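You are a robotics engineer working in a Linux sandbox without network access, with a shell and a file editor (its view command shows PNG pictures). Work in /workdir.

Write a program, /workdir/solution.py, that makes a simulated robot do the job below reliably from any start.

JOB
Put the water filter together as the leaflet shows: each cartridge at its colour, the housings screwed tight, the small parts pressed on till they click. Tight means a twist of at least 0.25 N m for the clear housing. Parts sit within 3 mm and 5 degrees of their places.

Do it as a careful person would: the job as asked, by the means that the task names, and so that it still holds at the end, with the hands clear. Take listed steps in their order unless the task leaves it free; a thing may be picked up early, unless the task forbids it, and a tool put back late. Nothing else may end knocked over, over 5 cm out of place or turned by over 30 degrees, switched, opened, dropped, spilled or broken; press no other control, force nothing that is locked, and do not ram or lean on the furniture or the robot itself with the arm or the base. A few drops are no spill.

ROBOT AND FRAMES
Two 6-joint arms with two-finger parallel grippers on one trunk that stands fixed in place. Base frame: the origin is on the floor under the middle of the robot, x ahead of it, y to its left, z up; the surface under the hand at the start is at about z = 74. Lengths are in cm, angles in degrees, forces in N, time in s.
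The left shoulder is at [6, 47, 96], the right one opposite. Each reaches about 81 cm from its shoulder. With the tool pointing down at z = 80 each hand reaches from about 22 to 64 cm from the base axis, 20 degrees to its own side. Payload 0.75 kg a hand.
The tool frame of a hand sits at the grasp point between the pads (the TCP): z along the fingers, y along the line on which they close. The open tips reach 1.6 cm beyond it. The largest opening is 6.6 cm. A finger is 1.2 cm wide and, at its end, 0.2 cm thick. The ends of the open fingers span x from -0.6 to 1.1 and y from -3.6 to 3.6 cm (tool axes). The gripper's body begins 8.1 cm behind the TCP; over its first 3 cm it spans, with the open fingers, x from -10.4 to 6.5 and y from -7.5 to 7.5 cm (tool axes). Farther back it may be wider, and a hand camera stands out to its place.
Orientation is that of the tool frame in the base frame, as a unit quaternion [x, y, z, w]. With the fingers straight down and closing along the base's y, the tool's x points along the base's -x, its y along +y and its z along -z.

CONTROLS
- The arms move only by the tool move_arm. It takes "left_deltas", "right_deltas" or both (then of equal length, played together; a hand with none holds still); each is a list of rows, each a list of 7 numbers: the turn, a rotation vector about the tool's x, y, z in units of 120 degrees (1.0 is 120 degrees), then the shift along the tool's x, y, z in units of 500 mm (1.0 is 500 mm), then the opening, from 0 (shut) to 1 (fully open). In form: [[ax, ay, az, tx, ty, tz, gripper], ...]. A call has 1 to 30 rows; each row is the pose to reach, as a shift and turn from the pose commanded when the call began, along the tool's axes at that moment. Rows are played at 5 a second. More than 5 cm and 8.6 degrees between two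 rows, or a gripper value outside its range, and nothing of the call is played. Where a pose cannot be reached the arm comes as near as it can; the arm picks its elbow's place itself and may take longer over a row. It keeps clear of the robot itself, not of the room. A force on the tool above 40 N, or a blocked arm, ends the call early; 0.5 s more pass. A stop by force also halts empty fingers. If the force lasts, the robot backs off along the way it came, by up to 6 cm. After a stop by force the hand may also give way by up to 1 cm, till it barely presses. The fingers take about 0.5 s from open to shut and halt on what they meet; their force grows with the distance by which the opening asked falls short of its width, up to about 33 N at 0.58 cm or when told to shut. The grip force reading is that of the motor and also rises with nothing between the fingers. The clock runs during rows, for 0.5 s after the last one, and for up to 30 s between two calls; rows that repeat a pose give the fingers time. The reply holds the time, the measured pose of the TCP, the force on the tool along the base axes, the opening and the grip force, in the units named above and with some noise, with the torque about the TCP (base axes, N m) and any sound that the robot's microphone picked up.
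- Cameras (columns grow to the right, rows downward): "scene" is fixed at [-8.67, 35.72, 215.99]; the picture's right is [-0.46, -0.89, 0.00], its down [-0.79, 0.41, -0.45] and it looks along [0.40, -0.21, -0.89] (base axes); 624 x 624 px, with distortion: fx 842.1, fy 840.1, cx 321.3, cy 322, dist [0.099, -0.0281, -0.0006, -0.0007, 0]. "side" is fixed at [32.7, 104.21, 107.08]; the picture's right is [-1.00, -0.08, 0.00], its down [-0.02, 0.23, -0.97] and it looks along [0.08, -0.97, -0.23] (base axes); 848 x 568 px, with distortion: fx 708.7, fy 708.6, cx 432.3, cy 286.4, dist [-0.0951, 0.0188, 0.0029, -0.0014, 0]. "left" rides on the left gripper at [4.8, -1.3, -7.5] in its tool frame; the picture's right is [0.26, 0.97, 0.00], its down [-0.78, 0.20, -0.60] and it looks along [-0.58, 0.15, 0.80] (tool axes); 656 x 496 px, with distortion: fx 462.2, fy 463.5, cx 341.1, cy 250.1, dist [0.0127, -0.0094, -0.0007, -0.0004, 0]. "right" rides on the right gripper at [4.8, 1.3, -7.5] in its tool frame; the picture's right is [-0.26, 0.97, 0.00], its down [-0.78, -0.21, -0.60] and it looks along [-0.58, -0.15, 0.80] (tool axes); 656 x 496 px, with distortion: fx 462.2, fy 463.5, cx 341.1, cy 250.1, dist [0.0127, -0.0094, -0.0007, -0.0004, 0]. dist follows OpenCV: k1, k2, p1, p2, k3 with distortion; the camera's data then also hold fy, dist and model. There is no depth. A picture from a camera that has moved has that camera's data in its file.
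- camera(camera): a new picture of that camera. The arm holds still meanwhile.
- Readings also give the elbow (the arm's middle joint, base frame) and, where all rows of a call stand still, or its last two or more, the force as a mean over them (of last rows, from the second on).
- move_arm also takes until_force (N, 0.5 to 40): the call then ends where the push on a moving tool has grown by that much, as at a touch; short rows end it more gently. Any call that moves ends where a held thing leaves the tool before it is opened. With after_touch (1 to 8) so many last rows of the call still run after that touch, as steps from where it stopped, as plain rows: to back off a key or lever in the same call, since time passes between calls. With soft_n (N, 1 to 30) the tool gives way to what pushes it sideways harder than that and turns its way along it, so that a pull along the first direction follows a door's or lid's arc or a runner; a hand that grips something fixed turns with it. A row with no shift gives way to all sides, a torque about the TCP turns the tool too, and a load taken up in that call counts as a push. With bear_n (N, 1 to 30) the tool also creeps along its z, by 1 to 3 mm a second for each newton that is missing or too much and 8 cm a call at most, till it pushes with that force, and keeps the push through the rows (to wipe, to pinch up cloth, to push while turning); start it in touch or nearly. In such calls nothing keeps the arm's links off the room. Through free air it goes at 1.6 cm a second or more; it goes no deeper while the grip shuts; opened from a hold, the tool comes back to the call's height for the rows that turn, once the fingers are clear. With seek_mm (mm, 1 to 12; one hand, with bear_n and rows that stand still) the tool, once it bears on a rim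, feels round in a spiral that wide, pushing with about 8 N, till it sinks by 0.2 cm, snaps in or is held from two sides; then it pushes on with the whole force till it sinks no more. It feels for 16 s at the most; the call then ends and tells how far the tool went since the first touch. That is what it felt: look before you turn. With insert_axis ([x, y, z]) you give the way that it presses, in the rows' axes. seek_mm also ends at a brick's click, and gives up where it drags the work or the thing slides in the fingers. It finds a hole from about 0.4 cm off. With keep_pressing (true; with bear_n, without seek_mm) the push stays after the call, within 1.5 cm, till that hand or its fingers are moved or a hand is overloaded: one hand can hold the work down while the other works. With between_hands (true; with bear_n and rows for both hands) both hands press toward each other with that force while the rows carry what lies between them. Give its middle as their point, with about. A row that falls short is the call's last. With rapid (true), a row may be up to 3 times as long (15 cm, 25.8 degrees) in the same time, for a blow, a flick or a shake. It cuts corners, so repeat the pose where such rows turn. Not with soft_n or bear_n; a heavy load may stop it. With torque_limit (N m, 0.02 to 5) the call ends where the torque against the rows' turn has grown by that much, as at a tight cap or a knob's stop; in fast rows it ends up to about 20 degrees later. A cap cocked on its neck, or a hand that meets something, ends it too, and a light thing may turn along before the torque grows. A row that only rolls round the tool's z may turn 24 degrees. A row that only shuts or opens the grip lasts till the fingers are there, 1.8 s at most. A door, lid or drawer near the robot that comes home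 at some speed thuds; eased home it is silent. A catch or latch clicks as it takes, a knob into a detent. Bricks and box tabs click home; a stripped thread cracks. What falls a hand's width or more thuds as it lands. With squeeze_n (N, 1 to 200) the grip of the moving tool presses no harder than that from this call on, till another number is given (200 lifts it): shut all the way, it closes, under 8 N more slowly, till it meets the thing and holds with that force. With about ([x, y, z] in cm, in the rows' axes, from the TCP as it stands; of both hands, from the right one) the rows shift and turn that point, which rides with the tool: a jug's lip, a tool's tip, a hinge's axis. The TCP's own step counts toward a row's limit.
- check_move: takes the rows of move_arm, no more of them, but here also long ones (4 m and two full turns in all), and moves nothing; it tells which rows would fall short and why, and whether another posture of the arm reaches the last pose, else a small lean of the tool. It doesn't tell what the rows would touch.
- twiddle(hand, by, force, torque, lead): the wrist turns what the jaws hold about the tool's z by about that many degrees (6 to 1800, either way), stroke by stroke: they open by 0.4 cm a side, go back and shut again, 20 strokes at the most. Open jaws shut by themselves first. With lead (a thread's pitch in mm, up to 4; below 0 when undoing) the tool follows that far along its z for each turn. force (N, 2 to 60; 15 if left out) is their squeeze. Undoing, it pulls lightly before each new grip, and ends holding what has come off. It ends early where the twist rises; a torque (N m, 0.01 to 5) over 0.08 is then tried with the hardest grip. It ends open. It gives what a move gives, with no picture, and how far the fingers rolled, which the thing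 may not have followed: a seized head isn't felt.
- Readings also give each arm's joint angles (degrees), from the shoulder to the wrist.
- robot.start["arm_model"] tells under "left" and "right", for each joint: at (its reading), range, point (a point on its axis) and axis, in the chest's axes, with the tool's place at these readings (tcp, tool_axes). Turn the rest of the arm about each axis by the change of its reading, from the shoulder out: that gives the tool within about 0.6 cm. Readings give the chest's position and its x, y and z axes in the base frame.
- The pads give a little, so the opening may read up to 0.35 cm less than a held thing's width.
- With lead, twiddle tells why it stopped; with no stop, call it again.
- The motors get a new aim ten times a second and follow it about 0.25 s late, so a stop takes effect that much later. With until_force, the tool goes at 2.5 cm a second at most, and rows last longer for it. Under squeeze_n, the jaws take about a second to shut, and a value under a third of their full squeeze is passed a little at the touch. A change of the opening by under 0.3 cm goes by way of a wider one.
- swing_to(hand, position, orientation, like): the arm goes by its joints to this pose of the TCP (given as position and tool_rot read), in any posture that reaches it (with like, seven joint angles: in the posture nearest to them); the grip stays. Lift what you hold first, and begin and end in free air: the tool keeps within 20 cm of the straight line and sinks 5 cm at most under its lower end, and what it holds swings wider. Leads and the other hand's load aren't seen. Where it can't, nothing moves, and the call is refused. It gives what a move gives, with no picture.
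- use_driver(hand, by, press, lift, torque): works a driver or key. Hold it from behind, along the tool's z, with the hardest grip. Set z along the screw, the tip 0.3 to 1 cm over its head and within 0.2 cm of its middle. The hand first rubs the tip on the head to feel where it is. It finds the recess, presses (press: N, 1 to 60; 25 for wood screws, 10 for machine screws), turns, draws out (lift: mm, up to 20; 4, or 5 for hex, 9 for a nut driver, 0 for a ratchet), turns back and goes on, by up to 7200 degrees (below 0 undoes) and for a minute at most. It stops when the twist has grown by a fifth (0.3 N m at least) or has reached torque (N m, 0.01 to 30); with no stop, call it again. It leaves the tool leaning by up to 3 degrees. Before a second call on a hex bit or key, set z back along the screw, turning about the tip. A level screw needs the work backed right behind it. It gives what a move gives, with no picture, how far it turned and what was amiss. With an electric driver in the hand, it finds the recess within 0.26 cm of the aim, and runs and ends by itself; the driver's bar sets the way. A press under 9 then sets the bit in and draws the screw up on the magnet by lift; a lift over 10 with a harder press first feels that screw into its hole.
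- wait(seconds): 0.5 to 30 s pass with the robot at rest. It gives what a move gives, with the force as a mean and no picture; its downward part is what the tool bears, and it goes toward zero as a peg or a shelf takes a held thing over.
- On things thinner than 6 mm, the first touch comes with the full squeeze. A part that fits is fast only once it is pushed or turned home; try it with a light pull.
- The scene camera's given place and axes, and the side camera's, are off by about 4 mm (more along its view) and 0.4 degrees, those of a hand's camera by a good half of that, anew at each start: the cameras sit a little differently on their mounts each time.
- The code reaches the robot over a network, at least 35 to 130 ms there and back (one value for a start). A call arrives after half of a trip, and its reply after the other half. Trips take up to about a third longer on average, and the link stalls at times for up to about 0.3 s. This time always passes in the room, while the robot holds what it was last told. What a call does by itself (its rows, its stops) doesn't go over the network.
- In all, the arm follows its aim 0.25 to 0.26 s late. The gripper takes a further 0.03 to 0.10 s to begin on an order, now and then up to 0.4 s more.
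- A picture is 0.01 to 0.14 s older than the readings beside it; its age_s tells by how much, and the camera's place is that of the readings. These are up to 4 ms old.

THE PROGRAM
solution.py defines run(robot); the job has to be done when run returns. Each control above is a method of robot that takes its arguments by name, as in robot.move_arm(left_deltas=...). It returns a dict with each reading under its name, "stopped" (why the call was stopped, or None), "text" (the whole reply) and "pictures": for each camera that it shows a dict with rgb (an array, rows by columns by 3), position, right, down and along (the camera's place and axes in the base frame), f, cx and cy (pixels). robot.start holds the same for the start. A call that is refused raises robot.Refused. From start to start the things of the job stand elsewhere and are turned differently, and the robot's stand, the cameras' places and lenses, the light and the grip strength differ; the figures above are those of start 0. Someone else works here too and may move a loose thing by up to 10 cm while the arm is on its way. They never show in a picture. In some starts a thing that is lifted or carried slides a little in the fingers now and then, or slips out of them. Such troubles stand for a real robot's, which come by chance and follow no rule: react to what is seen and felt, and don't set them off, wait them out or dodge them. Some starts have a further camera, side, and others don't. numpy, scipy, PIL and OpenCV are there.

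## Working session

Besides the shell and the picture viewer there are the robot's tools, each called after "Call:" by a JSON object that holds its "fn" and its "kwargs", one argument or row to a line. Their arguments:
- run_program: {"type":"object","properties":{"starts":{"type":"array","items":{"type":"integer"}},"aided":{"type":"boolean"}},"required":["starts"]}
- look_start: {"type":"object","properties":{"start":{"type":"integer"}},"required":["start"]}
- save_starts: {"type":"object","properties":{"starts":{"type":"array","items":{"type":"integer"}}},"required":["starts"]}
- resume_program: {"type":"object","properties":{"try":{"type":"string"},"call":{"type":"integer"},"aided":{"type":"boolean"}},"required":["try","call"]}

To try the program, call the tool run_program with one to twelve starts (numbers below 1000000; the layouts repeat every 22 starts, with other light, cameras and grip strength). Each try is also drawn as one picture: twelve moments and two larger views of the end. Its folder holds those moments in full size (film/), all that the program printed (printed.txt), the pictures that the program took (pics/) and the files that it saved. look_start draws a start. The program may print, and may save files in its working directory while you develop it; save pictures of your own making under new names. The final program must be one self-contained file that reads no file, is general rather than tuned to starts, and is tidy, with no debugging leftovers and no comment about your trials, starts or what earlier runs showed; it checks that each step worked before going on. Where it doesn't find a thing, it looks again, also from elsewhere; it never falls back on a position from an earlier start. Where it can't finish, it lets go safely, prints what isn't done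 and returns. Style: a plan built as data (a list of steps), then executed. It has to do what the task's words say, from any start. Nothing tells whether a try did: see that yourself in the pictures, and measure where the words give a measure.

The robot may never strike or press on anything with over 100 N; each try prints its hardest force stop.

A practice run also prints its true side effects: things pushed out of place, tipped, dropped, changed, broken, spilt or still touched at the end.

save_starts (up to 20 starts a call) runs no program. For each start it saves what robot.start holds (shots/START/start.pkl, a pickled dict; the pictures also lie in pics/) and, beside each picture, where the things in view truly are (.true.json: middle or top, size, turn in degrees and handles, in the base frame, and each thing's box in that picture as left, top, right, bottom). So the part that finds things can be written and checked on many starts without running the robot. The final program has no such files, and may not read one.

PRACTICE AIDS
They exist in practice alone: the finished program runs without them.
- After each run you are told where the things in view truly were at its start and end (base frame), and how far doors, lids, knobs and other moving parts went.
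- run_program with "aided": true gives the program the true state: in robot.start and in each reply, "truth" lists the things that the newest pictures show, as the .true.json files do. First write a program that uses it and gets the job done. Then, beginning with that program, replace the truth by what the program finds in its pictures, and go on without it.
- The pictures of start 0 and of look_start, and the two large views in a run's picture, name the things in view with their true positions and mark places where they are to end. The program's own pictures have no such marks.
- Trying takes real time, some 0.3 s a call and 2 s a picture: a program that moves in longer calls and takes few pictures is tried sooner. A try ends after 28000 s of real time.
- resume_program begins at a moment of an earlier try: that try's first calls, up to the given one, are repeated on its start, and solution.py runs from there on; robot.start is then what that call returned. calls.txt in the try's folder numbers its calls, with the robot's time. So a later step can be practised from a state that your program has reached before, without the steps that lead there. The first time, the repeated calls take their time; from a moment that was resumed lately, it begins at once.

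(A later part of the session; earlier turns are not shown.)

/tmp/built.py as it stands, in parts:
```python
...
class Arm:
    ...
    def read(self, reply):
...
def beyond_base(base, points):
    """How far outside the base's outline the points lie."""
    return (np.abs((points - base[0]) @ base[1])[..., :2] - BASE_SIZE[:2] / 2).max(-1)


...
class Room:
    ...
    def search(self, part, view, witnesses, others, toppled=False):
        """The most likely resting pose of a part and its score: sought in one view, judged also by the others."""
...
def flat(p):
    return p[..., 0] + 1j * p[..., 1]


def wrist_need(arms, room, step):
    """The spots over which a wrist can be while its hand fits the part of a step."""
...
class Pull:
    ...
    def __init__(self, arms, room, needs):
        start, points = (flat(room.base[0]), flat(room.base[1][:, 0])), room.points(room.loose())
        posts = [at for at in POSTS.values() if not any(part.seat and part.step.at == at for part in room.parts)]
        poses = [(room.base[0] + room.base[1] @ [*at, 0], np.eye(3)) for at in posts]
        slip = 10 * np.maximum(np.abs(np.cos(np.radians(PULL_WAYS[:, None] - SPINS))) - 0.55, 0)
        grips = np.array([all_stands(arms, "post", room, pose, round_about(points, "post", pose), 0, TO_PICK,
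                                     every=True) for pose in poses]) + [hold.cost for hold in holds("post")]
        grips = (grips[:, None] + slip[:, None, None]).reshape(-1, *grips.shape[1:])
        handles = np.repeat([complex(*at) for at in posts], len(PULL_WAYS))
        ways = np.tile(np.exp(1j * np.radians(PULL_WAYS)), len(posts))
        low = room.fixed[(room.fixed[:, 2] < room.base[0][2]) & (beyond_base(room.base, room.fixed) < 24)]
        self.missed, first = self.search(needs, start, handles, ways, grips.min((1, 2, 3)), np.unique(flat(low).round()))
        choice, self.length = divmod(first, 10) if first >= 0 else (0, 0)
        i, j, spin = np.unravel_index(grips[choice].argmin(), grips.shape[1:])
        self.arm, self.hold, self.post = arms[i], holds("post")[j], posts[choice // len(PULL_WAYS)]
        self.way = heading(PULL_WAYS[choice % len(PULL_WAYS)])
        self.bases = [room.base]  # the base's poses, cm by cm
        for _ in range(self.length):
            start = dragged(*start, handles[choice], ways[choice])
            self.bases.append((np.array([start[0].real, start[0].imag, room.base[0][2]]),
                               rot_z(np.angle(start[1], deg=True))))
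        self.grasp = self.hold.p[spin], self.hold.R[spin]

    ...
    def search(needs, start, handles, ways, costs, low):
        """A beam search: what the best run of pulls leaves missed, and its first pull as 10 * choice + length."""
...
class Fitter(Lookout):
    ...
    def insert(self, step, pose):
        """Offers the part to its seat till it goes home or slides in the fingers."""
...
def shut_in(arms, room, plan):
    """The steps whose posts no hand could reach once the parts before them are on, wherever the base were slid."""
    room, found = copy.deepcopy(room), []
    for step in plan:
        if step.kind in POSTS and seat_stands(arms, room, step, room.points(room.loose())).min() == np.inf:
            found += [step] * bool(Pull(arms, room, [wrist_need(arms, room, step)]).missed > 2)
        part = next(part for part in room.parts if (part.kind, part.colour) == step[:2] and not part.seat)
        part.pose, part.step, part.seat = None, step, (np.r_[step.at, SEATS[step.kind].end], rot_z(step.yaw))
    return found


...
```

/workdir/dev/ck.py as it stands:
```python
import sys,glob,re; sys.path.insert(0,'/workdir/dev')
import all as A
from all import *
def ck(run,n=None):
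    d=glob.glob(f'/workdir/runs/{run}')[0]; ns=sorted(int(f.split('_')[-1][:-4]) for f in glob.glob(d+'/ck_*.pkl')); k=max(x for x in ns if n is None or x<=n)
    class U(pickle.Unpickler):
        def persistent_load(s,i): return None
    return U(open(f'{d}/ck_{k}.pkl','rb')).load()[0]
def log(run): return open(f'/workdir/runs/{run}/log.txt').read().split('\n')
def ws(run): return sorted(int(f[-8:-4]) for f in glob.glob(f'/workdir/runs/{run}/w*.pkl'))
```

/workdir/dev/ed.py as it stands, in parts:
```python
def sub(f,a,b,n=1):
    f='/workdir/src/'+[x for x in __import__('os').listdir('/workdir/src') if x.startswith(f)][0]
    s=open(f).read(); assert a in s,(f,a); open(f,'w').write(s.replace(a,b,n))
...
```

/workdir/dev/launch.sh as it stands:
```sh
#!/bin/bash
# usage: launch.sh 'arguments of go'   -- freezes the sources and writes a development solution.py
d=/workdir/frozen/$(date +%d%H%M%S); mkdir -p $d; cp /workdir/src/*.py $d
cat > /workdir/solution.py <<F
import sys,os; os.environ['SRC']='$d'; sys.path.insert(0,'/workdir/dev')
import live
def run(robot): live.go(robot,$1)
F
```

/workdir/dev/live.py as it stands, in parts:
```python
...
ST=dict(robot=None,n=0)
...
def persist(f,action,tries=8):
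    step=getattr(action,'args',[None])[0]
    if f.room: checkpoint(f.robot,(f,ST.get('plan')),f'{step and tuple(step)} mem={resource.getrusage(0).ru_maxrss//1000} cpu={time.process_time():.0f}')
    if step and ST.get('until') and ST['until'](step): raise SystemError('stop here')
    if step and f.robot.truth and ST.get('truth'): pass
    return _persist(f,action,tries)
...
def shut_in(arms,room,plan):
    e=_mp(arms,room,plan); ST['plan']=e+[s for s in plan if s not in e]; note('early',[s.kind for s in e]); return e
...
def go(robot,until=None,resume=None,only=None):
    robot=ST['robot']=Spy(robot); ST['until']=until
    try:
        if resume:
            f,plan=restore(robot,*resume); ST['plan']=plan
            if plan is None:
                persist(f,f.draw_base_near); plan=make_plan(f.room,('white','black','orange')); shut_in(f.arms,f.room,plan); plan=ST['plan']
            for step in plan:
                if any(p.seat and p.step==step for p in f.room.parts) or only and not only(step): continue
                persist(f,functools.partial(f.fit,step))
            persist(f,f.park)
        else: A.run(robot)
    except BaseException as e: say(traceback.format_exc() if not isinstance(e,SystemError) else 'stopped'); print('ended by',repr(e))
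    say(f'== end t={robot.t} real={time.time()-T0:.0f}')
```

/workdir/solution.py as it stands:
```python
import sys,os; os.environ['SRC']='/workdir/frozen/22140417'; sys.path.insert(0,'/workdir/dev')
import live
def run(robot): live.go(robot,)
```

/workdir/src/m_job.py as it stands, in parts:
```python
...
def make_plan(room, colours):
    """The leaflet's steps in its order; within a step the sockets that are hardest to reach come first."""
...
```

```bash
cd /workdir && cat dev/ed.py && python - <<'E'
import sys; sys.path.insert(0,'dev')
from ed import *
sub('m_',"[wrist_need(arms, room, step)]).missed > 2)","[wrist_need(arms, room, step)]).missed > 5)")
sub('j_',"""        low = room.fixed[(room.fixed[:, 2] < room.base[0][2]) & (beyond_base(room.base, room.fixed) < 24)]
        self.missed, first = self.search(needs, start, handles, ways, grips.min((1, 2, 3)), np.unique(flat(low).round()))
""","""        low = room.fixed[(room.fixed[:, 2] < room.base[0][2]) & (beyond_base(room.base, room.fixed) < 24)]
        low = np.unique(flat(low).round())
        self.missed, first = self.search(needs, start, handles, ways, grips.min((1, 2, 3)), low)
""")
E
python dev/build.py /tmp/built.py; ls keep; ls runs | tail -12; time dev/py /tmp/pu.py 028_start46
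```

```text
def sub(f,a,b,n=1):
    f='/workdir/src/'+[x for x in __import__('os').listdir('/workdir/src') if x.startswith(f)][0]
    s=open(f).read(); assert a in s,(f,a); open(f,'w').write(s.replace(a,b,n))
def between(f,a,b,new):
    f='/workdir/src/'+[x for x in __import__('os').listdir('/workdir/src') if x.startswith(f)][0]
    s=open(f).read(); i=s.index(a); j=s.index(b,i) if b else len(s); open(f,'w').write(s[:i]+new+s[j:])
unused: set()
unused methods: []
2217 lines -> /tmp/built.py
room_0.pkl
room_1.pkl
room_11.pkl
room_2.pkl
room_4.pkl
room_8.pkl
room_9.pkl
026_start1
027_start1
028_start44
028_start46
028_start50
028_start51
028_start52
028_start53
028_start54
028_start57
028_start59
028_start61
028_start46
   done None 0.0
  early []
   elbow   done 0.5126007494017478 0.777836932897138
   drain cap   inf 12.7 -> 2.3 left (13.5, 3.0) 26 az -20 [-1.04  5.91  0.  ] [59.1  14.55 77.67] 91 [] 1.0s
   inf 8.6 -> 1.7 left (13.5, 3.0) 26 az -20 [0.52 2.95 0.  ] [59.01 17.36 77.67] 89 [] 1.2s
   inf 7.1 -> 2.3 left (13.5, -4.0) 10 az 10 [-0.87  4.92  0.  ] [59.27 21.97 77.67] 94 [] 1.2s
   inf 3.5 -> 0.0 left (13.5, -4.0) 26 az -90 [-3.  0.  0.] [57.83 21.67 77.67] 100 [] 1.3s
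   done 3.462941640449841 0.0
   knob   done 0.009927096214469366 0.0
   spout   done 5.017760056089956e-35 0.0
real	0m9.925s
user	0m9.562s
sys	0m0.327s
```

```bash
cd /workdir && cat src/g_find.py src/c_view.py
```

```text
# ---------------------------------------------------------------- finding things

WORK_AREA = np.array([[20.0, -58.0], [86.0, 66.0]])


def table_spots(step, area=WORK_AREA, z=TABLE):
    half = (area[1] - area[0]) / 2
    return np.r_[area.mean(0), z] + grid((half[0], step), (half[1], step), (0, 1))


def beyond_base(base, points):
    """How far outside the base's outline the points lie."""
    return (np.abs((points - base[0]) @ base[1])[..., :2] - BASE_SIZE[:2] / 2).max(-1)


def white_of(views):
    """The colour in which these views show white, going by the table's wood."""
    spots, colours = table_spots(1.0, np.array([[24.0, -35.0], [55.0, 45.0]])), []
    for view in views:
        colours.append(view.sample(view.rgb, view.project(spots[visible(view, spots, NOTHING)])))
    colours = np.vstack(colours).astype(float) + 1
    warmth = np.log(colours[:, 0] / colours[:, 2])
    warm = colours[warmth > np.percentile(warmth, 35)]
    return np.median(warm[warm[:, 0] > 0.75 * np.percentile(warm[:, 0], 70)], 0) / WOOD


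def find_base(view):
    """The rough pose of the white base in a view from above, for either way round."""
    step, best = 0.5, (-np.inf,)
    spots = table_spots(step, np.array([[25.0, -50.0], [95.0, 50.0]]), TABLE + BASE_SIZE[2])
    white = view.likeness(COLOURS["white"], view.project(spots)).reshape(-1, int(100 / step) + 1)
    offsets = grid((22, step), (22, step))
    for yaw in range(0, 180, 3):
        beyond = (np.abs(offsets @ rot_z(yaw)[:2, :2]) - BASE_SIZE[:2] / 2).max(1)
        inside, round_ = beyond < 0, (beyond > 1.2) & (beyond < 3.5)
        kernel = (inside / inside.sum() - round_ / round_.sum()).reshape(int(44 / step) + 1, -1)
        score = cv2.filter2D(white, -1, kernel.astype(np.float32), borderType=cv2.BORDER_CONSTANT)
        best = max(best, (score.max(), yaw, score.argmax()))
    return [(spots[best[2]], rot_z(best[1] + turn)) for turn in (0, 180)]


def fit_base(shape, guesses, views, others, wide, rise=0.3):
    """The base's pose near one of the guesses that suits the views best, and how well it does."""
    found = []
    for (p, R), turn in itertools.product(guesses, np.arange(-2, 3) * wide):
        pose, shifts = (p, rot_z(turn) @ R), grid((wide, wide / 7), (wide, wide / 7), (0, 1))
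        scores = sum(edge_scores(view, placed(shape, pose), others, shifts,
                                 max(0.8, wide / 7 * view.focal[0] / norm(view.p - p) / 2)) for view in views)
        found.append((scores.max(), p + shifts[scores.argmax()], pose[1]))
    found.sort(key=lambda item: -item[0])
    return max((fit_shape(shape, item[1:], views, others, [0.3, 0.3, rise, 0.002, 0.002, 1.0], (8, 5, 3, 2))
                for item in found[:2]), key=lambda fit: fit[1])


def read_patches(base, views):
    """The cartridges' colours in the order of the sockets, from the patches printed beside them."""
    def match(colour, socket):
        spot = base[0] + base[1] @ [*np.add(socket, PATCH), 0]
        return sum(view.likeness(COLOURS[colour], view.project(spot + grid((0.3, 0.3), (0.3, 0.3), (0, 1)))).mean()
                   for view in views)

    colours = [colour for kind, colour in PARTS if kind == "cartridge"]
    return max(itertools.permutations(colours), key=lambda order: sum(map(match, order, SOCKETS)))


def find_leaflet(points, base):
    """The plane that holds most of the spots seen behind the base: its foot, its axes and its size."""
    points = points[(points[:, 2] > base[0][2] + 1.5) & (norm(points - base[0]) < 50)]
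    trios = points[np.random.default_rng(0).integers(len(points), size=(300, 3))]
    normals = unit(np.cross(trios[:, 1] - trios[:, 0], trios[:, 2] - trios[:, 0]))
    on = np.abs(np.einsum("tnk,tk->tn", points - trios[:, :1], normals)) < 0.3 * norm(normals)[:, None]
    points = points[on[on.sum(1).argmax()]]
    normal = np.linalg.svd(points - points.mean(0), full_matrices=False)[2][2]
    along = unit(np.cross(UP, normal * np.sign(normal[2])))
    R = np.c_[along, np.cross(normal * np.sign(normal[2]), along), normal * np.sign(normal[2])]
    low, high = np.percentile((points - points.mean(0)) @ R, [1, 99], axis=0)
    down = (points.mean(0)[2] - base[0][2] + BASE_SIZE[2]) / R[2, 1]
    foot = points.mean(0) + R @ [(low[0] + high[0]) / 2, -down, 0]
    return foot, R, (high[0] - low[0] + 7, high[1] + down + 3)


def stances(kind, toppled):
    """The turns in which a part can rest on the table: standing, or else toppled."""
    if not toppled:
        return [rot_z(yaw) for yaw in (range(0, 360, 15) if kind in POINTED else [0])]
    if kind == "spout":
        return [rot_z(yaw) @ rot_y(94) @ rot_z(roll) for yaw in range(0, 360, 10) for roll in (-90, 90)]
    pitches = {"seal": (), "end cap": (34, 126)}.get(kind, (90,))
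    rolls = (-100, 180, 100) if kind == "elbow" else (0,)
    turns = [rot_z(yaw) @ rot_y(pitch) @ rot_z(roll)
             for pitch in pitches for yaw in range(0, 360, 15) for roll in rolls]
    return turns + [R @ rot_y(180) for R in stances(kind, False) if kind not in ("seal", "cartridge")]


def part_scores(part, pose, views, others, shifts, step):
    """How well the part explains the views for each of many shifts that lie `step` apart."""
    tubes, total = placed(part.shape, pose), 0
    for view in views:
        blur = np.clip(0.45 * step * view.focal[0] / norm(view.p - pose[0]), 0.8, 6)
        edges = edge_scores(view, tubes, others, shifts, blur) * max(1, blur / 2) ** 0.7
        total += (np.maximum(edges, 0) + 0.1) * colour_scores(view, tubes, others, shifts, COLOURS[part.colour])
    return total / len(views)


def best_near(part, guesses, views, others, wide, rise=0.0):
    """The best score of the part within `wide` of one of the guesses, and its pose there."""
    step = max(wide / 6, 0.12)
    shifts, found = grid((wide, step), (wide, step), (rise, step)), []
    for p, R in guesses:
        scores = part_scores(part, (p, R), views, others, shifts, step)
        found.append((scores.max(), (p + shifts[scores.argmax()], R)))
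    return max(found, key=lambda item: item[0])


def any_slant(part, centre, views, others):
    """The pose of any slant, with the part's middle near a spot, that suits the views best; and how well it does."""
    both_ends = part.kind in ("seal", "cartridge")
    turns = [rot_z(yaw) @ rot_y(pitch) for pitch in range(0, 91 if both_ends else 181, 18)
             for yaw in np.arange(0, 360, 18 / max(np.sin(np.radians(pitch)), 0.05))]
    if part.kind == "spout":
        turns = [R @ rot_z(roll) for R in turns[::2] for roll in range(0, 360, 45)]

    def best(poses, wide, count):
        found = sorted((best_near(part, [pose], views, others, wide, wide) for pose in poses), key=lambda f: -f[0])
        return [pose for _, pose in found[:count]]

    poses = best([(centre - middle(part.shape, (np.zeros(3), R)), R) for R in turns], 3.0, 10)
    if part.kind == "elbow":
        poses = [(p, R @ rot_z(roll)) for p, R in poses[:4] for roll in range(0, 360, 20)]
    fits = [fit_shape(part.shape, pose, views, others, [0.4] * 3 + [8] * 3, (14, 10, 6, 4, 3, 2))
            for pose in best(poses, 0.9, 8)]
    (p, R), share = max(fits, key=lambda fit: fit[1] * best_near(part, [fit[0]], views, others, 0.15)[0])
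    if both_ends and R[2, 2] < 0:
        p, R = p + part.shape[0, 5] * R[:, 2], R @ rot_y(180)
    return (p, R), share


def held_pose(part, held, pad, views):
    """How a part lies in the fingers, and how well that suits the views. It may have slid from where it was,
    most likely downward, and turned about the pad."""
    (p, R), seal = held, part.kind == "seal"
    down = unit(-views[0].tool[1][2] * [1, 0, 1])
    slides = grid((0.9, 0.18), (2.2, 0.18)) + [0, 1.3]
    shifts = slides @ [np.cross([0, 1, 0], down), down]

    def likely(across, sunk, pitch):
        return 1 / (1 + (across / 2.5) ** 2 + (np.minimum(sunk, 0) / 1.8) ** 2 + (pitch / 35) ** 2)

    def fit(pose, tilt):
        spread = [0.15, 0.15, 0.15, tilt, tilt, 3 if part.kind in POINTED else 0.01]
        change, share = fit_shape(part.shape, ORIGIN, views, NOTHING, spread, (10, 6, 4, 3, 2),
                                  [within(view.tool, pose) for view in views])
        return within(pose, change), share

    found = []
    for roll, pitch in itertools.product((-5, 0, 5) if seal else (0,), range(-45, 46, 3)):
        turn = rot_vec([roll, pitch, 0])
        pose = pad + turn @ (p - pad), turn @ R
        scores = likely(*slides.T, pitch) * sum(
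            part_scores(part, within(view.tool, pose), [view], NOTHING, shifts @ view.tool[1].T, 0.2) for view in views)
        k = scores.argmax()
        found.append((scores[k], likely(*slides[k], pitch), (pose[0] + shifts[k], pose[1])))
    found.sort(key=lambda item: -item[0])
    chance, slid = max(((chance, fit(pose, 3)) for _, chance, pose in found[:6]), key=lambda f: f[0] * f[1][1])
    steady = fit(held, 0.01)
    return slid if chance * slid[1] > 1.12 * steady[1] + 0.02 else steady


def shown(part, pose, view, others):
    """The share of the part that this view would show."""
    return visible(view, skin(placed(part.shape, pose)), others).mean()


def without_known(view, known):
    """The view with these points, and all large things, painted over as bare table."""
    size = int(9 * view.focal[0] / (view.p[2] - TABLE + 10))
    mask = cv2.morphologyEx((view.likeness(COLOURS["wood"]) < 0.4).astype(np.uint8), cv2.MORPH_OPEN,
                            cv2.getStructuringElement(cv2.MORPH_ELLIPSE, (size, size)))
    for pixel in view.project(known).round().astype(int):
        cv2.circle(mask, pixel.tolist(), size // 20, 1, -1)
    mask, view = cv2.dilate(mask, np.ones((3, 3)))[..., None] > 0, copy.copy(view)
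    view.hues, view.grain = np.where(mask, COLOURS["wood"].mean(0), view.hues).astype(np.float32), view.grain * ~mask
    return view


def sightings(part, view, spots, turns):
    """Poses over the spots, which lie level, in which the part may rest, going by one view; with their scores."""
    mark = resting(part.shape, turns[0], (0, 0), 0)
    mark = mark[0] + mark[1] @ [part.shape[0, 7] + 0.25, 0, part.shape[0, 5] * 0.9]
    like = view.likeness(COLOURS[part.colour]) * view.clear
    spots = spots[view.sample(cv2.dilate(like, np.ones((5, 5))), view.project(spots + mark)) > 0.5]
    tiles, found = np.unique(spots[:, :2] // 14, axis=0, return_inverse=True)[1], []
    for tile in np.unique(tiles):
        here = spots[tiles == tile]
        centre = here.mean(0)
        poses = [resting(part.shape, R, centre, centre[2]) for R in turns]
        scores = np.array([part_scores(part, pose, [view], NOTHING, here - centre, 0.35) for pose in poses])
        best, turn = scores.max(0), scores.argmax(0)
        while best.max() > 0.15:
            k = best.argmax()
            found.append((best[k], (poses[turn[k]][0] + here[k] - centre, turns[turn[k]])))
            best[norm(here - here[k]) < 3] = 0
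    return found


# ---------------------------------------------------------------- pictures

class View:
    """A picture, its lens and the pose of its camera."""

    def __init__(self, picture):
        self.rgb = picture["rgb"]
        self.focal = np.array([picture["f"], picture.get("fy", picture["f"])])
        self.centre = np.array([picture["cx"], picture["cy"]])
        self.dist = np.array(picture.get("dist", np.zeros(5)), float)
        self.p = np.array(picture["position"], float)
        u, _, vt = np.linalg.svd(np.array([picture["right"], picture["down"], picture["along"]]).T)
        self.R = u @ vt
        self.size = np.array(self.rgb.shape[1::-1])
        self.clear = np.ones(self.rgb.shape[:2], np.float32)  # 0 where the fingers hide the room
        self.white = np.full(3, np.percentile(self.rgb, 97))

    def project(self, points):
        c = (np.asarray(points) - self.p) @ self.R
        xy = np.clip(c[..., :2] / np.maximum(c[..., 2:], 0.05), -1.6, 1.6)
        x, y, r = xy[..., 0], xy[..., 1], (xy ** 2).sum(-1)
        k1, k2, p1, p2, _ = self.dist
        s = 1 + k1 * r + k2 * r * r
        bent = np.stack([x * s + 2 * p1 * x * y + p2 * (r + 2 * x * x),
                         y * s + p1 * (r + 2 * y * y) + 2 * p2 * x * y], -1)
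        return bent * self.focal + self.centre

    def slopes(self, pixels):
        K = np.array([[self.focal[0], 0, self.centre[0]], [0, self.focal[1], self.centre[1]], [0, 0, 1]])
        return cv2.undistortPoints(np.asarray(pixels, float).reshape(-1, 1, 2), K, self.dist).reshape(-1, 2)

    def sample(self, image, pixels):
        """The image's values at these pixels; zero outside it."""
        flat = np.asarray(pixels, np.float32).reshape(-1, 2)
        padded = np.resize(flat, (len(flat) // 500 + 1, 500, 2))
        values = cv2.remap(image, padded, None, cv2.INTER_LINEAR)
        return values.reshape(-1, *image.shape[2:])[:len(flat)].reshape(*pixels.shape[:-1], *image.shape[2:])

    def tones(self):
        """The picture with the white of the filter's base as 1."""
        return cv2.GaussianBlur((self.rgb / self.white).astype(np.float32), (0, 0), 0.7)

    def hues(self):
        """For each pixel the logarithms of red to green, of blue to green and of the brightness."""
        r, g, b = np.log(self.tones + 0.02).transpose(2, 0, 1)
        return np.dstack([r - g, b - g, np.maximum(np.maximum(r, g), b)])

    def tints(self):
        return cv2.GaussianBlur(self.hues[..., :2] * 2.5, (0, 0), 0.8)

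    def grain(self):
        """For each pixel how clear an edge runs through it, as a vector at twice the angle of its normal."""
        gx, gy = (cv2.Sobel(self.tones, cv2.CV_32F, k, 1 - k, scale=1 / 8) for k in (1, 0))
        xx, xy, yy = (gx * gx).sum(2), (gx * gy).sum(2), (gy * gy).sum(2)
        return np.dstack([xx - yy, 2 * xy]) * (self.clear / (xx + yy + 0.015 ** 2))[..., None]

    def likeness(self, colour, pixels=None):
        """How much like a colour (its hues from and to) the pixels are, from 0 to 1."""
        hues = self.hues if pixels is None else self.sample(self.hues, pixels)
        beyond = np.maximum(np.maximum(colour[0] - hues, hues - colour[1]), 0) / [0.05, 0.06, 0.2]
        return np.exp(-0.5 * (beyond ** 2).sum(-1)).astype(np.float32)

    def normals(self, points, tangents):
        """Pixels of points on edges, and the directions across those edges."""
        pixels = self.project(points)
        t = self.project(points + 0.01 * tangents) - pixels
        return pixels, t[:, ::-1] * [1, -1] / (norm(t)[:, None] + 1e-9)

    def edges(self, pixels, across, reach, image, masked=True):
        """How far along `across` the best edge lies from each pixel, and how clear it is (0 to 1)."""
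        steps = np.arange(-reach - 1.5, reach + 1.6, 0.5)
        spots = pixels[:, None] + across[:, None] * steps[:, None]
        profile = self.sample(image, spots)
        change = norm(profile[:, 4:] - profile[:, :-4])
        peak = (change[:, 1:-1] >= change[:, :-2]) & (change[:, 1:-1] > change[:, 2:])
        worth = peak * np.sqrt(change[:, 1:-1]) * np.exp(-0.7 * (steps[3:-3] / reach) ** 2)
        rows, best = np.arange(len(pixels)), worth.argmax(1)
        a, b, c = (change[rows, best + k] for k in range(3))
        found = steps[3:-3][best] + 0.25 * (a - c) / np.minimum(a - 2 * b + c, -1e-6) * peak[rows, best]
        seen = self.sample(self.clear if masked else np.ones_like(self.clear), spots).min(1) > 0.99
        return found, peak[rows, best] * seen * np.clip(b / 0.08 - 0.25, 0, 1)


def refine(misses, weights, x, home, spread, scale, rounds=3):
    """Robust least squares: the misses are in pixels; x stays within about `spread` of `home`."""
    for _ in range(rounds):
        r = misses(x)
        J = np.array([(misses(x + 1e-3 * e) - r) / 1e-3 for e in np.eye(len(x))]).T
        w = weights / (1 + (r / scale) ** 2) ** 2
        information = J.T @ (J * w[:, None]) + np.diag(1 / spread ** 2)
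        x = x - np.linalg.solve(information, J.T @ (w * r) + (x - home) / spread ** 2)
    return x, information
```

```bash
cd /workdir && python - <<'E'
s=open('dev/live.py').read()
s=s.replace("""                persist(f,f.draw_base_near); plan=make_plan(f.room,('white','black','orange')); shut_in(f.arms,f.room,plan); plan=ST['plan']
""","""                plan=make_plan(f.room,('white','black','orange')); persist(f,functools.partial(f.draw_base_near,plan[0])); shut_in(f.arms,f.room,plan); plan=ST['plan']
""").replace("""                persist(f,functools.partial(f.fit,step))
""","""                if step.kind in POSTS: persist(f,functools.partial(f.draw_base_near,step))
                persist(f,functools.partial(f.fit,step))
""")
open('dev/live.py','w').write(s)
E
dev/launch.sh ""; cat solution.py; df -h /workdir | tail -1; du -sh runs; free -m
```

```text
import sys,os; os.environ['SRC']='/workdir/frozen/22152539'; sys.path.insert(0,'/workdir/dev')
import live
def run(robot): live.go(robot,)
/dev/vda        252G  4.6G   77G   6% /
2.8G	runs
               total        used        free      shared  buff/cache   available
Mem:            3984         361        3541          13         325        3622
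Swap:              0           0           0
```

Call:
{"fn": "run_program", "kwargs": {
  "starts": [67,68,69,70,71,77,78,80,82,85]
}}

```text
start 67: the program ran to its end; ended at 2071 s after 1212 calls; force stops 0; side effects: none; picture: runs/029_start67/film.png
truly, at the start (base frame, cm): filter base middle [57.2, -1.4, 76.7], turned -90.0 degrees; red seal middle [49.2, 36.3, 75.8], turned 90.0 degrees; sediment cartridge middle [37.5, 16.4, 77.9], turned 95.0 degrees; blue end cap middle [49.6, 21.7, 75.1], turned -154.0 degrees; red seal middle [58.2, 36.4, 75.8], turned 90.0 degrees; carbon cartridge middle [64.8, 22.3, 77.9], turned 19.0 degrees; blue end cap middle [44.6, -10.5, 75.1], turned -127.0 degrees; red seal middle [67.2, 36.5, 75.8], turned 90.0 degrees; mineral cartridge middle [67.9, 6.4, 77.9], turned 82.0 degrees; blue end cap middle [31.1, 3.6, 75.1], turned -44.0 degrees; clear housing middle [33.6, -19.2, 78.8], turned -138.0 degrees; clear housing middle [55.6, -33.6, 78.8], turned 34.0 degrees; clear housing middle [76.3, -32.1, 78.8], turned -122.0 degrees; swan neck spout middle [45.4, -36.4, 81.8], turned 146.0 degrees; flow knob middle [57.2, -25.6, 75.2], turned 5.0 degrees; green inlet elbow middle [33.0, -7.0, 75.5], turned 91.0 degrees
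truly, at the end (base frame, cm): filter base middle [56.8, -1.7, 76.7], turned -92.0 degrees; red seal middle [59.7, 10.1, 77.8], turned -58.0 degrees; sediment cartridge middle [59.7, 10.2, 81.5], turned -15.0 degrees; blue end cap middle [59.7, 10.2, 85.7], turned 83.0 degrees; red seal middle [59.4, 1.7, 77.8], turned -42.0 degrees; carbon cartridge middle [59.5, 1.7, 81.5], turned -53.0 degrees; blue end cap middle [59.5, 1.8, 85.7], turned -98.0 degrees; red seal middle [59.1, -6.8, 77.8], turned -23.0 degrees; mineral cartridge middle [59.1, -6.7, 81.5], turned 100.0 degrees; blue end cap middle [59.2, -6.7, 85.7], turned -145.0 degrees; clear housing middle [59.4, 1.7, 82.8], turned -148.0 degrees; clear housing middle [59.1, -6.8, 82.8], turned -24.0 degrees; clear housing middle [59.7, 10.2, 82.8], turned -91.0 degrees; swan neck spout middle [59.3, -17.6, 85.4], turned -90.0 degrees; flow knob middle [52.3, -15.0, 78.9], turned 4.0 degrees; green inlet elbow middle [52.8, 14.1, 79.2], turned -94.0 degrees
Trying again: the fingers did not close well on the red seal.
Trying again: the arm was stopped.
Trying again: the arm was stopped.
Trying again: the clear housing is not where it was.
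Trying again: the chrome spout does not go on.
Trying again: the chrome spout is not where it was.

start 68: the program ran to its end; ended at 2521 s after 1558 calls; force stops 0; side effects: none; picture: runs/029_start68/film.png
truly, at the start (base frame, cm): filter base middle [60.6, 8.5, 76.7], turned 92.0 degrees; red seal middle [43.5, 42.7, 75.8], turned 95.0 degrees; sediment cartridge middle [38.2, 27.2, 77.9], turned -34.0 degrees; blue end cap middle [71.7, 38.2, 75.1], turned 18.0 degrees; red seal middle [52.5, 43.5, 75.8], turned 95.0 degrees; carbon cartridge middle [49.6, 30.6, 77.9], turned 111.0 degrees; blue end cap middle [44.8, 12.8, 75.2], turned -169.0 degrees; red seal middle [61.4, 44.3, 75.8], turned 95.0 degrees; mineral cartridge middle [60.6, 32.7, 77.9], turned 157.0 degrees; blue end cap middle [43.7, -16.2, 75.1], turned -64.0 degrees; clear housing middle [48.0, -25.5, 78.8], turned -67.0 degrees; clear housing middle [55.4, -14.3, 78.8], turned 92.0 degrees; clear housing middle [61.1, -24.8, 78.8], turned -169.0 degrees; swan neck spout middle [45.2, 2.5, 81.8], turned 134.0 degrees; flow knob middle [68.4, -18.2, 75.2], turned 112.0 degrees; green inlet elbow middle [44.2, -7.8, 75.5], turned 180.0 degrees
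truly, at the end (base frame, cm): filter base middle [58.7, 19.7, 76.7], turned 103.0 degrees; red seal middle [57.1, 15.8, 77.8], turned -17.0 degrees; sediment cartridge middle [58.9, 7.4, 81.5], turned -133.0 degrees; blue end cap middle [57.1, 15.8, 85.7], turned -11.0 degrees; red seal middle [59.0, 7.6, 77.8], turned 154.0 degrees; carbon cartridge middle [57.1, 15.7, 81.5], turned -18.0 degrees; blue end cap middle [55.3, 24.0, 85.7], turned -44.0 degrees; red seal middle [55.2, 24.0, 77.8], turned -173.0 degrees; mineral cartridge middle [55.3, 24.0, 81.5], turned 150.0 degrees; blue end cap middle [58.9, 7.4, 85.7], turned 68.0 degrees; clear housing middle [58.9, 7.5, 82.8], turned 57.0 degrees; clear housing middle [57.1, 15.8, 82.8], turned -178.0 degrees; clear housing middle [55.2, 24.1, 82.8], turned 147.0 degrees; swan neck spout middle [52.3, 34.5, 85.4], turned 103.0 degrees; flow knob middle [59.7, 33.8, 78.9], turned 54.0 degrees; green inlet elbow middle [66.7, 5.5, 79.2], turned 105.0 degrees
Trying again: the blue end cap is not where it was.
Trying again: the blue end cap had to be sought.
Trying again: the green elbow sits amiss.
Trying again: the green elbow does not go on.
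Trying again: the green elbow sits amiss.

start 69: the program ran to its end; ended at 1784 s after 1114 calls; force stops 0; side effects: none; picture: runs/029_start69/film.png
truly, at the start (base frame, cm): filter base middle [60.0, 10.2, 76.7], turned 88.0 degrees; red seal middle [47.9, 45.4, 75.8], turned 99.0 degrees; sediment cartridge middle [35.6, 22.1, 77.9], turned 91.0 degrees; blue end cap middle [48.1, -4.3, 75.1], turned 84.0 degrees; red seal middle [56.8, 46.8, 75.8], turned 99.0 degrees; carbon cartridge middle [51.4, 32.0, 77.9], turned 90.0 degrees; blue end cap middle [41.3, 30.6, 75.1], turned 130.0 degrees; red seal middle [65.7, 48.2, 75.8], turned 99.0 degrees; mineral cartridge middle [61.7, 32.7, 77.9], turned 73.0 degrees; blue end cap middle [39.7, 3.5, 75.1], turned 116.0 degrees; clear housing middle [34.4, -16.4, 78.8], turned 86.0 degrees; clear housing middle [53.7, -15.0, 78.8], turned 97.0 degrees; clear housing middle [65.6, -25.5, 78.8], turned -40.0 degrees; swan neck spout middle [67.2, -14.6, 81.8], turned -116.0 degrees; flow knob middle [41.2, -3.2, 75.2], turned -112.0 degrees; green inlet elbow middle [37.9, 11.8, 75.5], turned 75.0 degrees
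truly, at the end (base frame, cm): filter base middle [56.0, 12.4, 76.7], turned 100.0 degrees; red seal middle [52.8, 16.8, 77.8], turned -21.0 degrees; sediment cartridge middle [55.6, 0.1, 81.5], turned 12.0 degrees; blue end cap middle [54.3, 8.4, 85.7], turned 103.0 degrees; red seal middle [55.6, 0.2, 77.8], turned 170.0 degrees; carbon cartridge middle [54.2, 8.5, 81.5], turned -31.0 degrees; blue end cap middle [52.8, 16.8, 85.7], turned 31.0 degrees; red seal middle [54.2, 8.5, 77.8], turned 139.0 degrees; mineral cartridge middle [52.8, 16.8, 81.5], turned 63.0 degrees; blue end cap middle [55.6, 0.0, 85.7], turned 96.0 degrees; clear housing middle [55.6, 0.1, 82.8], turned -32.0 degrees; clear housing middle [54.1, 8.5, 82.8], turned 43.0 degrees; clear housing middle [52.7, 16.9, 82.8], turned 53.0 degrees; swan neck spout middle [50.3, 27.5, 85.4], turned 102.0 degrees; flow knob middle [57.7, 26.4, 78.9], turned -112.0 degrees; green inlet elbow middle [63.2, -2.2, 79.2], turned 101.0 degrees
Trying again: the green elbow sits amiss.
Trying again: the green elbow sits amiss.

start 70: the program ran to its end; ended at 341 s after 181 calls; force stops 1, the hardest at 40 N; side effects: none; picture: runs/029_start70/film.png
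truly, at the start (base frame, cm): filter base middle [56.7, 8.8, 76.7], turned -90.0 degrees; red seal middle [53.1, 44.0, 75.8], turned 106.0 degrees; sediment cartridge middle [35.6, 40.6, 77.9], turned -68.0 degrees; blue end cap middle [28.2, 2.0, 75.1], turned 3.0 degrees; red seal middle [61.7, 46.5, 75.8], turned 106.0 degrees; carbon cartridge middle [37.8, 28.4, 77.9], turned 161.0 degrees; blue end cap middle [50.3, 32.9, 75.1], turned 22.0 degrees; red seal middle [70.4, 48.9, 75.8], turned 106.0 degrees; mineral cartridge middle [64.2, 34.0, 77.9], turned 169.0 degrees; blue end cap middle [36.4, 15.0, 75.1], turned -70.0 degrees; clear housing middle [46.6, -18.9, 78.8], turned -73.0 degrees; clear housing middle [44.6, -4.4, 78.8], turned -93.0 degrees; clear housing middle [66.9, -18.8, 78.8], turned 70.0 degrees; swan neck spout middle [34.0, -13.9, 81.8], turned -127.0 degrees; flow knob middle [31.7, -30.9, 75.2], turned -169.0 degrees; green inlet elbow middle [58.3, -21.7, 75.5], turned 41.0 degrees
truly, at the end (base frame, cm): filter base middle [56.7, 8.8, 76.7], turned -90.0 degrees; red seal middle [49.3, 38.3, 74.2], turned 65.0 degrees; sediment cartridge middle [35.6, 40.6, 77.9], turned -68.0 degrees; blue end cap middle [28.2, 2.0, 75.1], turned 3.0 degrees; red seal middle [28.5, 10.5, 74.2], turned 42.0 degrees; carbon cartridge middle [37.8, 28.4, 77.9], turned 161.0 degrees; blue end cap middle [50.3, 32.9, 75.1], turned 22.0 degrees; red seal middle [66.2, 54.6, 75.5], turned -165.0 degrees; mineral cartridge middle [65.1, 33.2, 77.9], turned 125.0 degrees; blue end cap middle [36.4, 15.0, 75.1], turned -70.0 degrees; clear housing middle [46.6, -18.9, 78.8], turned -73.0 degrees; clear housing middle [44.6, -4.4, 78.8], turned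 -93.0 degrees; clear housing middle [66.9, -18.8, 78.8], turned 70.0 degrees; swan neck spout middle [34.0, -13.9, 81.8], turned -127.0 degrees; flow knob middle [31.7, -30.9, 75.2], turned -169.0 degrees; green inlet elbow middle [58.3, -21.7, 75.5], turned 41.0 degrees
Trying again: the fingers did not close well on the red seal.
Trying again: the fingers did not close well on the red seal.
Trying again: the red seal is not where it was.
Trying again: the fingers did not close well on the red seal.
Trying again: the red seal is not where it was.
Trying again: the red seal is not where it was.
Trying again: the red seal is not where it was.
Trying again: the fingers did not close well on the red seal.
Giving up: it failed too often. Not done: red seal, red seal, red seal, orange cartridge, black cartridge, white cartridge, blue end cap, blue end cap, blue end cap, clear housing, clear housing, clear housing, green elbow, yellow drain cap, black knob, chrome spout

start 71: the program ran to its end; ended at 1530 s after 923 calls; force stops 0; side effects: none; picture: runs/029_start71/film.png
truly, at the start (base frame, cm): filter base middle [61.4, 11.6, 76.7], turned 91.0 degrees; red seal middle [54.9, 47.2, 75.8], turned 74.0 degrees; sediment cartridge middle [34.9, 26.8, 77.9], turned 93.0 degrees; blue end cap middle [42.7, 28.0, 75.2], turned -170.0 degrees; red seal middle [63.5, 44.7, 75.8], turned 74.0 degrees; carbon cartridge middle [55.4, 33.2, 77.9], turned -84.0 degrees; blue end cap middle [41.2, 43.0, 75.1], turned 160.0 degrees; red seal middle [72.1, 42.1, 75.8], turned 74.0 degrees; mineral cartridge middle [74.3, 33.6, 77.9], turned 116.0 degrees; blue end cap middle [46.9, -1.4, 75.1], turned 44.0 degrees; clear housing middle [45.9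, -9.7, 78.8], turned 60.0 degrees; clear housing middle [61.0, -13.5, 78.8], turned 122.0 degrees; clear housing middle [53.3, -22.5, 78.8], turned 176.0 degrees; swan neck spout middle [39.2, -30.5, 81.8], turned 177.0 degrees; flow knob middle [35.1, 15.8, 75.2], turned 73.0 degrees; green inlet elbow middle [44.3, 6.0, 75.5], turned -84.0 degrees
truly, at the end (base frame, cm): filter base middle [61.7, 11.4, 76.7], turned 92.0 degrees; red seal middle [59.6, -0.7, 77.8], turned 146.0 degrees; sediment cartridge middle [59.6, -0.6, 81.5], turned 175.0 degrees; blue end cap middle [59.0, 16.4, 85.7], turned 74.0 degrees; red seal middle [59.3, 7.8, 77.8], turned 126.0 degrees; carbon cartridge middle [59.3, 7.9, 81.5], turned -1.0 degrees; blue end cap middle [59.2, 7.9, 85.7], turned -138.0 degrees; red seal middle [59.1, 16.3, 77.8], turned 56.0 degrees; mineral cartridge middle [59.0, 16.4, 81.5], turned 68.0 degrees; blue end cap middle [59.6, -0.6, 85.7], turned 97.0 degrees; clear housing middle [59.6, -0.7, 82.8], turned 137.0 degrees; clear housing middle [59.3, 7.8, 82.8], turned 158.0 degrees; clear housing middle [59.0, 16.3, 82.8], turned -135.0 degrees; swan neck spout middle [39.2, -30.5, 81.8], turned 177.0 degrees; flow knob middle [35.1, 15.8, 75.2], turned 73.0 degrees; green inlet elbow middle [44.3, 6.0, 75.5], turned -84.0 degrees
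Trying again: the blue end cap is not where it was.
Trying again: the blue end cap had to be sought.
Trying again: no hand can bring the green elbow there.
Trying again: the green elbow had to be sought.
Trying again: no hand can bring the green elbow there.
Trying again: the green elbow had to be sought.
Trying again: no hand can bring the green elbow there.
Trying again: the green elbow had to be sought.
Trying again: no hand can bring the green elbow there.
Trying again: the green elbow had to be sought.
Giving up: it failed too often. Not done: green elbow, yellow drain cap, black knob, chrome spout

start 77: the program ran to its end; ended at 1701 s after 1055 calls; force stops 0; side effects: none; picture: runs/029_start77/film.png
truly, at the start (base frame, cm): filter base middle [65.7, 15.9, 76.7], turned -94.0 degrees; red seal middle [44.7, 51.8, 75.8], turned 77.0 degrees; sediment cartridge middle [37.8, 31.0, 77.9], turned 67.0 degrees; blue end cap middle [43.2, 8.0, 75.1], turned 89.0 degrees; red seal middle [53.4, 49.8, 75.8], turned 77.0 degrees; carbon cartridge middle [57.9, 37.9, 77.9], turned 66.0 degrees; blue end cap middle [42.0, 18.0, 75.1], turned 170.0 degrees; red seal middle [62.2, 47.9, 75.8], turned 77.0 degrees; mineral cartridge middle [69.4, 38.8, 77.9], turned -145.0 degrees; blue end cap middle [48.8, 37.0, 75.1], turned 155.0 degrees; clear housing middle [55.0, -20.0, 78.8], turned 104.0 degrees; clear housing middle [58.8, -10.5, 78.8], turned 90.0 degrees; clear housing middle [65.4, -19.0, 78.8], turned -20.0 degrees; swan neck spout middle [29.3, -2.5, 81.8], turned -112.0 degrees; flow knob middle [49.8, 7.2, 75.2], turned 25.0 degrees; green inlet elbow middle [36.2, 16.4, 75.5], turned 170.0 degrees
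truly, at the end (base frame, cm): filter base middle [65.3, 18.8, 76.7], turned -98.0 degrees; red seal middle [69.4, 30.3, 77.8], turned 154.0 degrees; sediment cartridge middle [69.4, 30.3, 81.5], turned -171.0 degrees; blue end cap middle [69.5, 30.3, 85.7], turned 21.0 degrees; red seal middle [68.2, 22.0, 77.8], turned 167.0 degrees; carbon cartridge middle [68.3, 21.9, 81.5], turned 20.0 degrees; blue end cap middle [67.1, 13.5, 85.7], turned -58.0 degrees; red seal middle [67.0, 13.5, 77.8], turned 127.0 degrees; mineral cartridge middle [67.1, 13.6, 81.5], turned -142.0 degrees; blue end cap middle [68.3, 21.9, 85.7], turned -94.0 degrees; clear housing middle [67.1, 13.5, 82.8], turned -62.0 degrees; clear housing middle [68.3, 21.9, 82.8], turned -75.0 degrees; clear housing middle [69.5, 30.4, 82.8], turned -162.0 degrees; swan neck spout middle [29.3, -2.5, 81.8], turned -112.0 degrees; flow knob middle [41.9, 1.5, 75.2], turned 5.0 degrees; green inlet elbow middle [62.9, 34.9, 79.2], turned -99.0 degrees
Trying again: something has been moved.
Trying again: no hand can bring the black knob there.
Trying again: no hand can bring the black knob there.
Trying again: no hand can bring the black knob there.
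Trying again: no hand can bring the black knob there.
Trying again: no hand can bring the black knob there.
Trying again: no hand can bring the black knob there.
Trying again: no hand can bring the black knob there.
Trying again: the black knob is not where it was.
Giving up: it failed too often. Not done: black knob, chrome spout

start 78: the program ran to its end; ended at 1790 s after 1054 calls; force stops 0; side effects: none; picture: runs/029_start78/film.png
truly, at the start (base frame, cm): filter base middle [61.1, 6.4, 76.7], turned -93.0 degrees; red seal middle [41.9, 38.2, 75.8], turned 97.0 degrees; sediment cartridge middle [39.2, 29.1, 77.9], turned -38.0 degrees; blue end cap middle [35.2, 1.3, 75.1], turned 146.0 degrees; red seal middle [50.8, 39.2, 75.8], turned 97.0 degrees; carbon cartridge middle [58.8, 29.1, 77.9], turned 83.0 degrees; blue end cap middle [41.9, -3.0, 75.1], turned -78.0 degrees; red seal middle [59.8, 40.3, 75.8], turned 97.0 degrees; mineral cartridge middle [78.9, 27.3, 77.9], turned 97.0 degrees; blue end cap middle [43.0, 2.7, 75.1], turned 6.0 degrees; clear housing middle [42.3, -20.0, 78.8], turned -139.0 degrees; clear housing middle [56.8, -17.5, 78.8], turned -20.0 degrees; clear housing middle [70.1, -19.2, 78.8], turned -106.0 degrees; swan neck spout middle [59.9, -30.2, 81.8], turned -93.0 degrees; flow knob middle [30.9, -19.1, 75.2], turned 46.0 degrees; green inlet elbow middle [42.1, 19.4, 75.5], turned 149.0 degrees
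truly, at the end (base frame, cm): filter base middle [59.6, 9.7, 76.7], turned -90.0 degrees; red seal middle [62.1, 13.2, 77.8], turned 167.0 degrees; sediment cartridge middle [62.2, 21.7, 81.5], turned -138.0 degrees; blue end cap middle [62.0, 4.8, 85.7], turned 77.0 degrees; red seal middle [62.2, 21.6, 77.8], turned 140.0 degrees; carbon cartridge middle [62.1, 13.3, 81.5], turned 73.0 degrees; blue end cap middle [62.1, 13.2, 85.7], turned -68.0 degrees; red seal middle [62.0, 4.7, 77.8], turned 157.0 degrees; mineral cartridge middle [62.1, 4.8, 81.5], turned 95.0 degrees; blue end cap middle [62.1, 21.7, 85.7], turned 36.0 degrees; clear housing middle [62.1, 4.7, 82.8], turned -92.0 degrees; clear housing middle [62.2, 13.2, 82.8], turned 33.0 degrees; clear housing middle [62.2, 21.7, 82.8], turned 52.0 degrees; swan neck spout middle [62.4, -6.1, 85.4], turned -93.0 degrees; flow knob middle [55.5, -3.8, 78.9], turned -63.0 degrees; green inlet elbow middle [55.2, 25.3, 79.2], turned -90.0 degrees
Trying again: no hand can bring the orange cartridge there.
Trying again: the arm was stopped.

start 80: the program ran to its end; ended at 1844 s after 1067 calls; force stops 0; side effects: none; picture: runs/029_start80/film.png
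truly, at the start (base frame, cm): filter base middle [61.1, -12.0, 76.7], turned -91.0 degrees; red seal middle [47.1, 29.6, 75.8], turned 73.0 degrees; sediment cartridge middle [45.6, 13.8, 77.9], turned 91.0 degrees; blue end cap middle [27.5, 21.6, 75.1], turned 122.0 degrees; red seal middle [55.7, 27.0, 75.8], turned 73.0 degrees; carbon cartridge middle [52.8, 10.2, 77.9], turned 74.0 degrees; blue end cap middle [33.7, 8.5, 75.1], turned -135.0 degrees; red seal middle [64.3, 24.3, 75.8], turned 73.0 degrees; mineral cartridge middle [60.1, 12.9, 77.9], turned 47.0 degrees; blue end cap middle [33.0, -9.6, 75.1], turned 110.0 degrees; clear housing middle [41.8, -31.1, 78.8], turned 74.0 degrees; clear housing middle [57.8, -34.3, 78.8], turned 180.0 degrees; clear housing middle [74.2, -39.8, 78.8], turned 3.0 degrees; swan neck spout middle [47.2, -48.5, 81.8], turned -143.0 degrees; flow knob middle [39.4, -11.7, 75.2], turned 6.0 degrees; green inlet elbow middle [67.5, -34.1, 75.5], turned 165.0 degrees
truly, at the end (base frame, cm): filter base middle [58.9, -14.8, 76.7], turned -87.0 degrees; red seal middle [61.3, -11.2, 77.8], turned 81.0 degrees; sediment cartridge middle [60.9, -2.8, 81.5], turned 94.0 degrees; blue end cap middle [61.3, -11.3, 85.7], turned 85.0 degrees; red seal middle [60.9, -2.7, 77.8], turned 143.0 degrees; carbon cartridge middle [61.3, -11.3, 81.5], turned -4.0 degrees; blue end cap middle [61.7, -19.8, 85.7], turned -142.0 degrees; red seal middle [61.6, -19.8, 77.8], turned -111.0 degrees; mineral cartridge middle [61.7, -19.7, 81.5], turned -51.0 degrees; blue end cap middle [61.0, -2.7, 85.7], turned -17.0 degrees; clear housing middle [61.2, -11.2, 82.8], turned -32.0 degrees; clear housing middle [60.9, -2.7, 82.8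], turned 115.0 degrees; clear housing middle [61.6, -19.7, 82.8], turned 12.0 degrees; swan neck spout middle [62.6, -30.5, 85.4], turned -87.0 degrees; flow knob middle [55.5, -28.5, 78.9], turned -143.0 degrees; green inlet elbow middle [53.6, 0.5, 79.2], turned -89.0 degrees

start 82: the program ran to its end; ended at 1096 s after 703 calls; force stops 0; side effects: none; picture: runs/029_start82/film.png
truly, at the start (base frame, cm): filter base middle [59.1, -9.6, 76.7], turned -97.0 degrees; red seal middle [45.0, 23.4, 75.8], turned 91.0 degrees; sediment cartridge middle [50.9, 15.4, 77.9], turned 81.0 degrees; blue end cap middle [55.1, 31.6, 75.1], turned 145.0 degrees; red seal middle [54.0, 23.5, 75.8], turned 91.0 degrees; carbon cartridge middle [63.8, 13.0, 77.9], turned 97.0 degrees; blue end cap middle [33.9, 16.4, 75.1], turned -38.0 degrees; red seal middle [63.0, 23.6, 75.8], turned 91.0 degrees; mineral cartridge middle [73.5, 17.7, 77.9], turned 159.0 degrees; blue end cap middle [33.6, -6.7, 75.1], turned 131.0 degrees; clear housing middle [39.5, -22.5, 78.8], turned -109.0 degrees; clear housing middle [50.5, -37.9, 78.8], turned 5.0 degrees; clear housing middle [64.0, -36.8, 78.8], turned -15.0 degrees; swan neck spout middle [25.2, -36.2, 81.8], turned 172.0 degrees; flow knob middle [42.9, 15.8, 75.2], turned 161.0 degrees; green inlet elbow middle [43.3, -34.1, 75.5], turned -145.0 degrees
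truly, at the end (base frame, cm): filter base middle [58.1, -9.2, 76.7], turned -93.0 degrees; red seal middle [60.3, -14.4, 77.8], turned 157.0 degrees; sediment cartridge middle [61.3, 2.6, 81.5], turned 59.0 degrees; blue end cap middle [60.8, -5.9, 85.7], turned -132.0 degrees; red seal middle [60.7, -5.9, 77.8], turned 65.0 degrees; carbon cartridge middle [60.8, -5.9, 81.5], turned -68.0 degrees; blue end cap middle [61.2, 2.6, 85.7], turned 79.0 degrees; red seal middle [61.3, 2.6, 77.8], turned 137.0 degrees; mineral cartridge middle [60.3, -14.4, 81.5], turned -106.0 degrees; blue end cap middle [33.7, -64.4, 75.3], turned -26.0 degrees; clear housing middle [39.5, -22.5, 78.8], turned -109.0 degrees; clear housing middle [50.5, -37.9, 78.8], turned 5.0 degrees; clear housing middle [64.0, -36.8, 78.8], turned -15.0 degrees; swan neck spout middle [25.2, -36.2, 81.8], turned 172.0 degrees; flow knob middle [42.9, 15.8, 75.2], turned 161.0 degrees; green inlet elbow middle [43.3, -34.1, 75.5], turned -145.0 degrees
Trying again: the arm was stopped.
Trying again: the arm was stopped.
Trying again: the fingers did not close well on the blue end cap.
Trying again: the blue end cap had to be sought.
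Trying again: the blue end cap had to be sought.
Trying again: the blue end cap had to be sought.
Trying again: no hand can bring the blue end cap there.
Trying again: the blue end cap had to be sought.
Trying again: the blue end cap had to be sought.
Trying again: no hand can bring the blue end cap there.
Trying again: the blue end cap had to be sought.
Giving up: it failed too often. Not done: blue end cap, clear housing, clear housing, clear housing, green elbow, yellow drain cap, black knob, chrome spout

start 85: the program ran to its end; ended at 1652 s after 970 calls; force stops 0; side effects: none; picture: runs/029_start85/film.png
truly, at the start (base frame, cm): filter base middle [58.9, 10.1, 76.7], turned -90.0 degrees; red seal middle [55.6, 45.3, 75.8], turned 90.0 degrees; sediment cartridge middle [33.7, 23.0, 77.9], turned 128.0 degrees; blue end cap middle [36.0, 10.3, 75.1], turned 101.0 degrees; red seal middle [64.6, 45.2, 75.8], turned 90.0 degrees; carbon cartridge middle [42.0, 33.5, 77.9], turned 2.0 degrees; blue end cap middle [47.0, 6.5, 75.5], turned 93.0 degrees; red seal middle [73.6, 45.2, 75.8], turned 90.0 degrees; mineral cartridge middle [63.6, 34.5, 77.9], turned 85.0 degrees; blue end cap middle [32.4, -0.9, 75.1], turned 70.0 degrees; clear housing middle [36.5, -17.8, 78.8], turned -26.0 degrees; clear housing middle [55.1, -17.0, 78.8], turned 3.0 degrees; clear housing middle [63.1, -19.3, 78.8], turned 82.0 degrees; swan neck spout middle [39.6, -28.6, 81.8], turned 100.0 degrees; flow knob middle [42.4, 22.8, 75.2], turned -82.0 degrees; green inlet elbow middle [46.9, 0.2, 75.5], turned -77.0 degrees
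truly, at the end (base frame, cm): filter base middle [58.9, 9.9, 76.7], turned -90.0 degrees; red seal middle [61.4, 21.8, 77.8], turned -154.0 degrees; sediment cartridge middle [61.4, 21.9, 81.5], turned 38.0 degrees; blue end cap middle [61.4, 13.5, 85.7], turned 125.0 degrees; red seal middle [61.4, 4.8, 77.8], turned 120.0 degrees; carbon cartridge middle [61.4, 13.4, 81.5], turned -129.0 degrees; blue end cap middle [61.3, 21.9, 85.7], turned 111.0 degrees; red seal middle [61.4, 13.4, 77.8], turned 60.0 degrees; mineral cartridge middle [61.4, 4.9, 81.5], turned 125.0 degrees; blue end cap middle [61.3, 4.9, 85.7], turned -180.0 degrees; clear housing middle [61.4, 4.9, 82.8], turned -3.0 degrees; clear housing middle [61.4, 13.4, 82.8], turned 45.0 degrees; clear housing middle [61.4, 21.9, 82.8], turned 147.0 degrees; swan neck spout middle [62.0, -6.0, 85.4], turned -87.0 degrees; flow knob middle [54.9, -3.6, 78.9], turned 167.0 degrees; green inlet elbow middle [54.3, 25.5, 79.2], turned -90.0 degrees
Trying again: the blue end cap is not where it was.
Trying again: there is no clear way.
```

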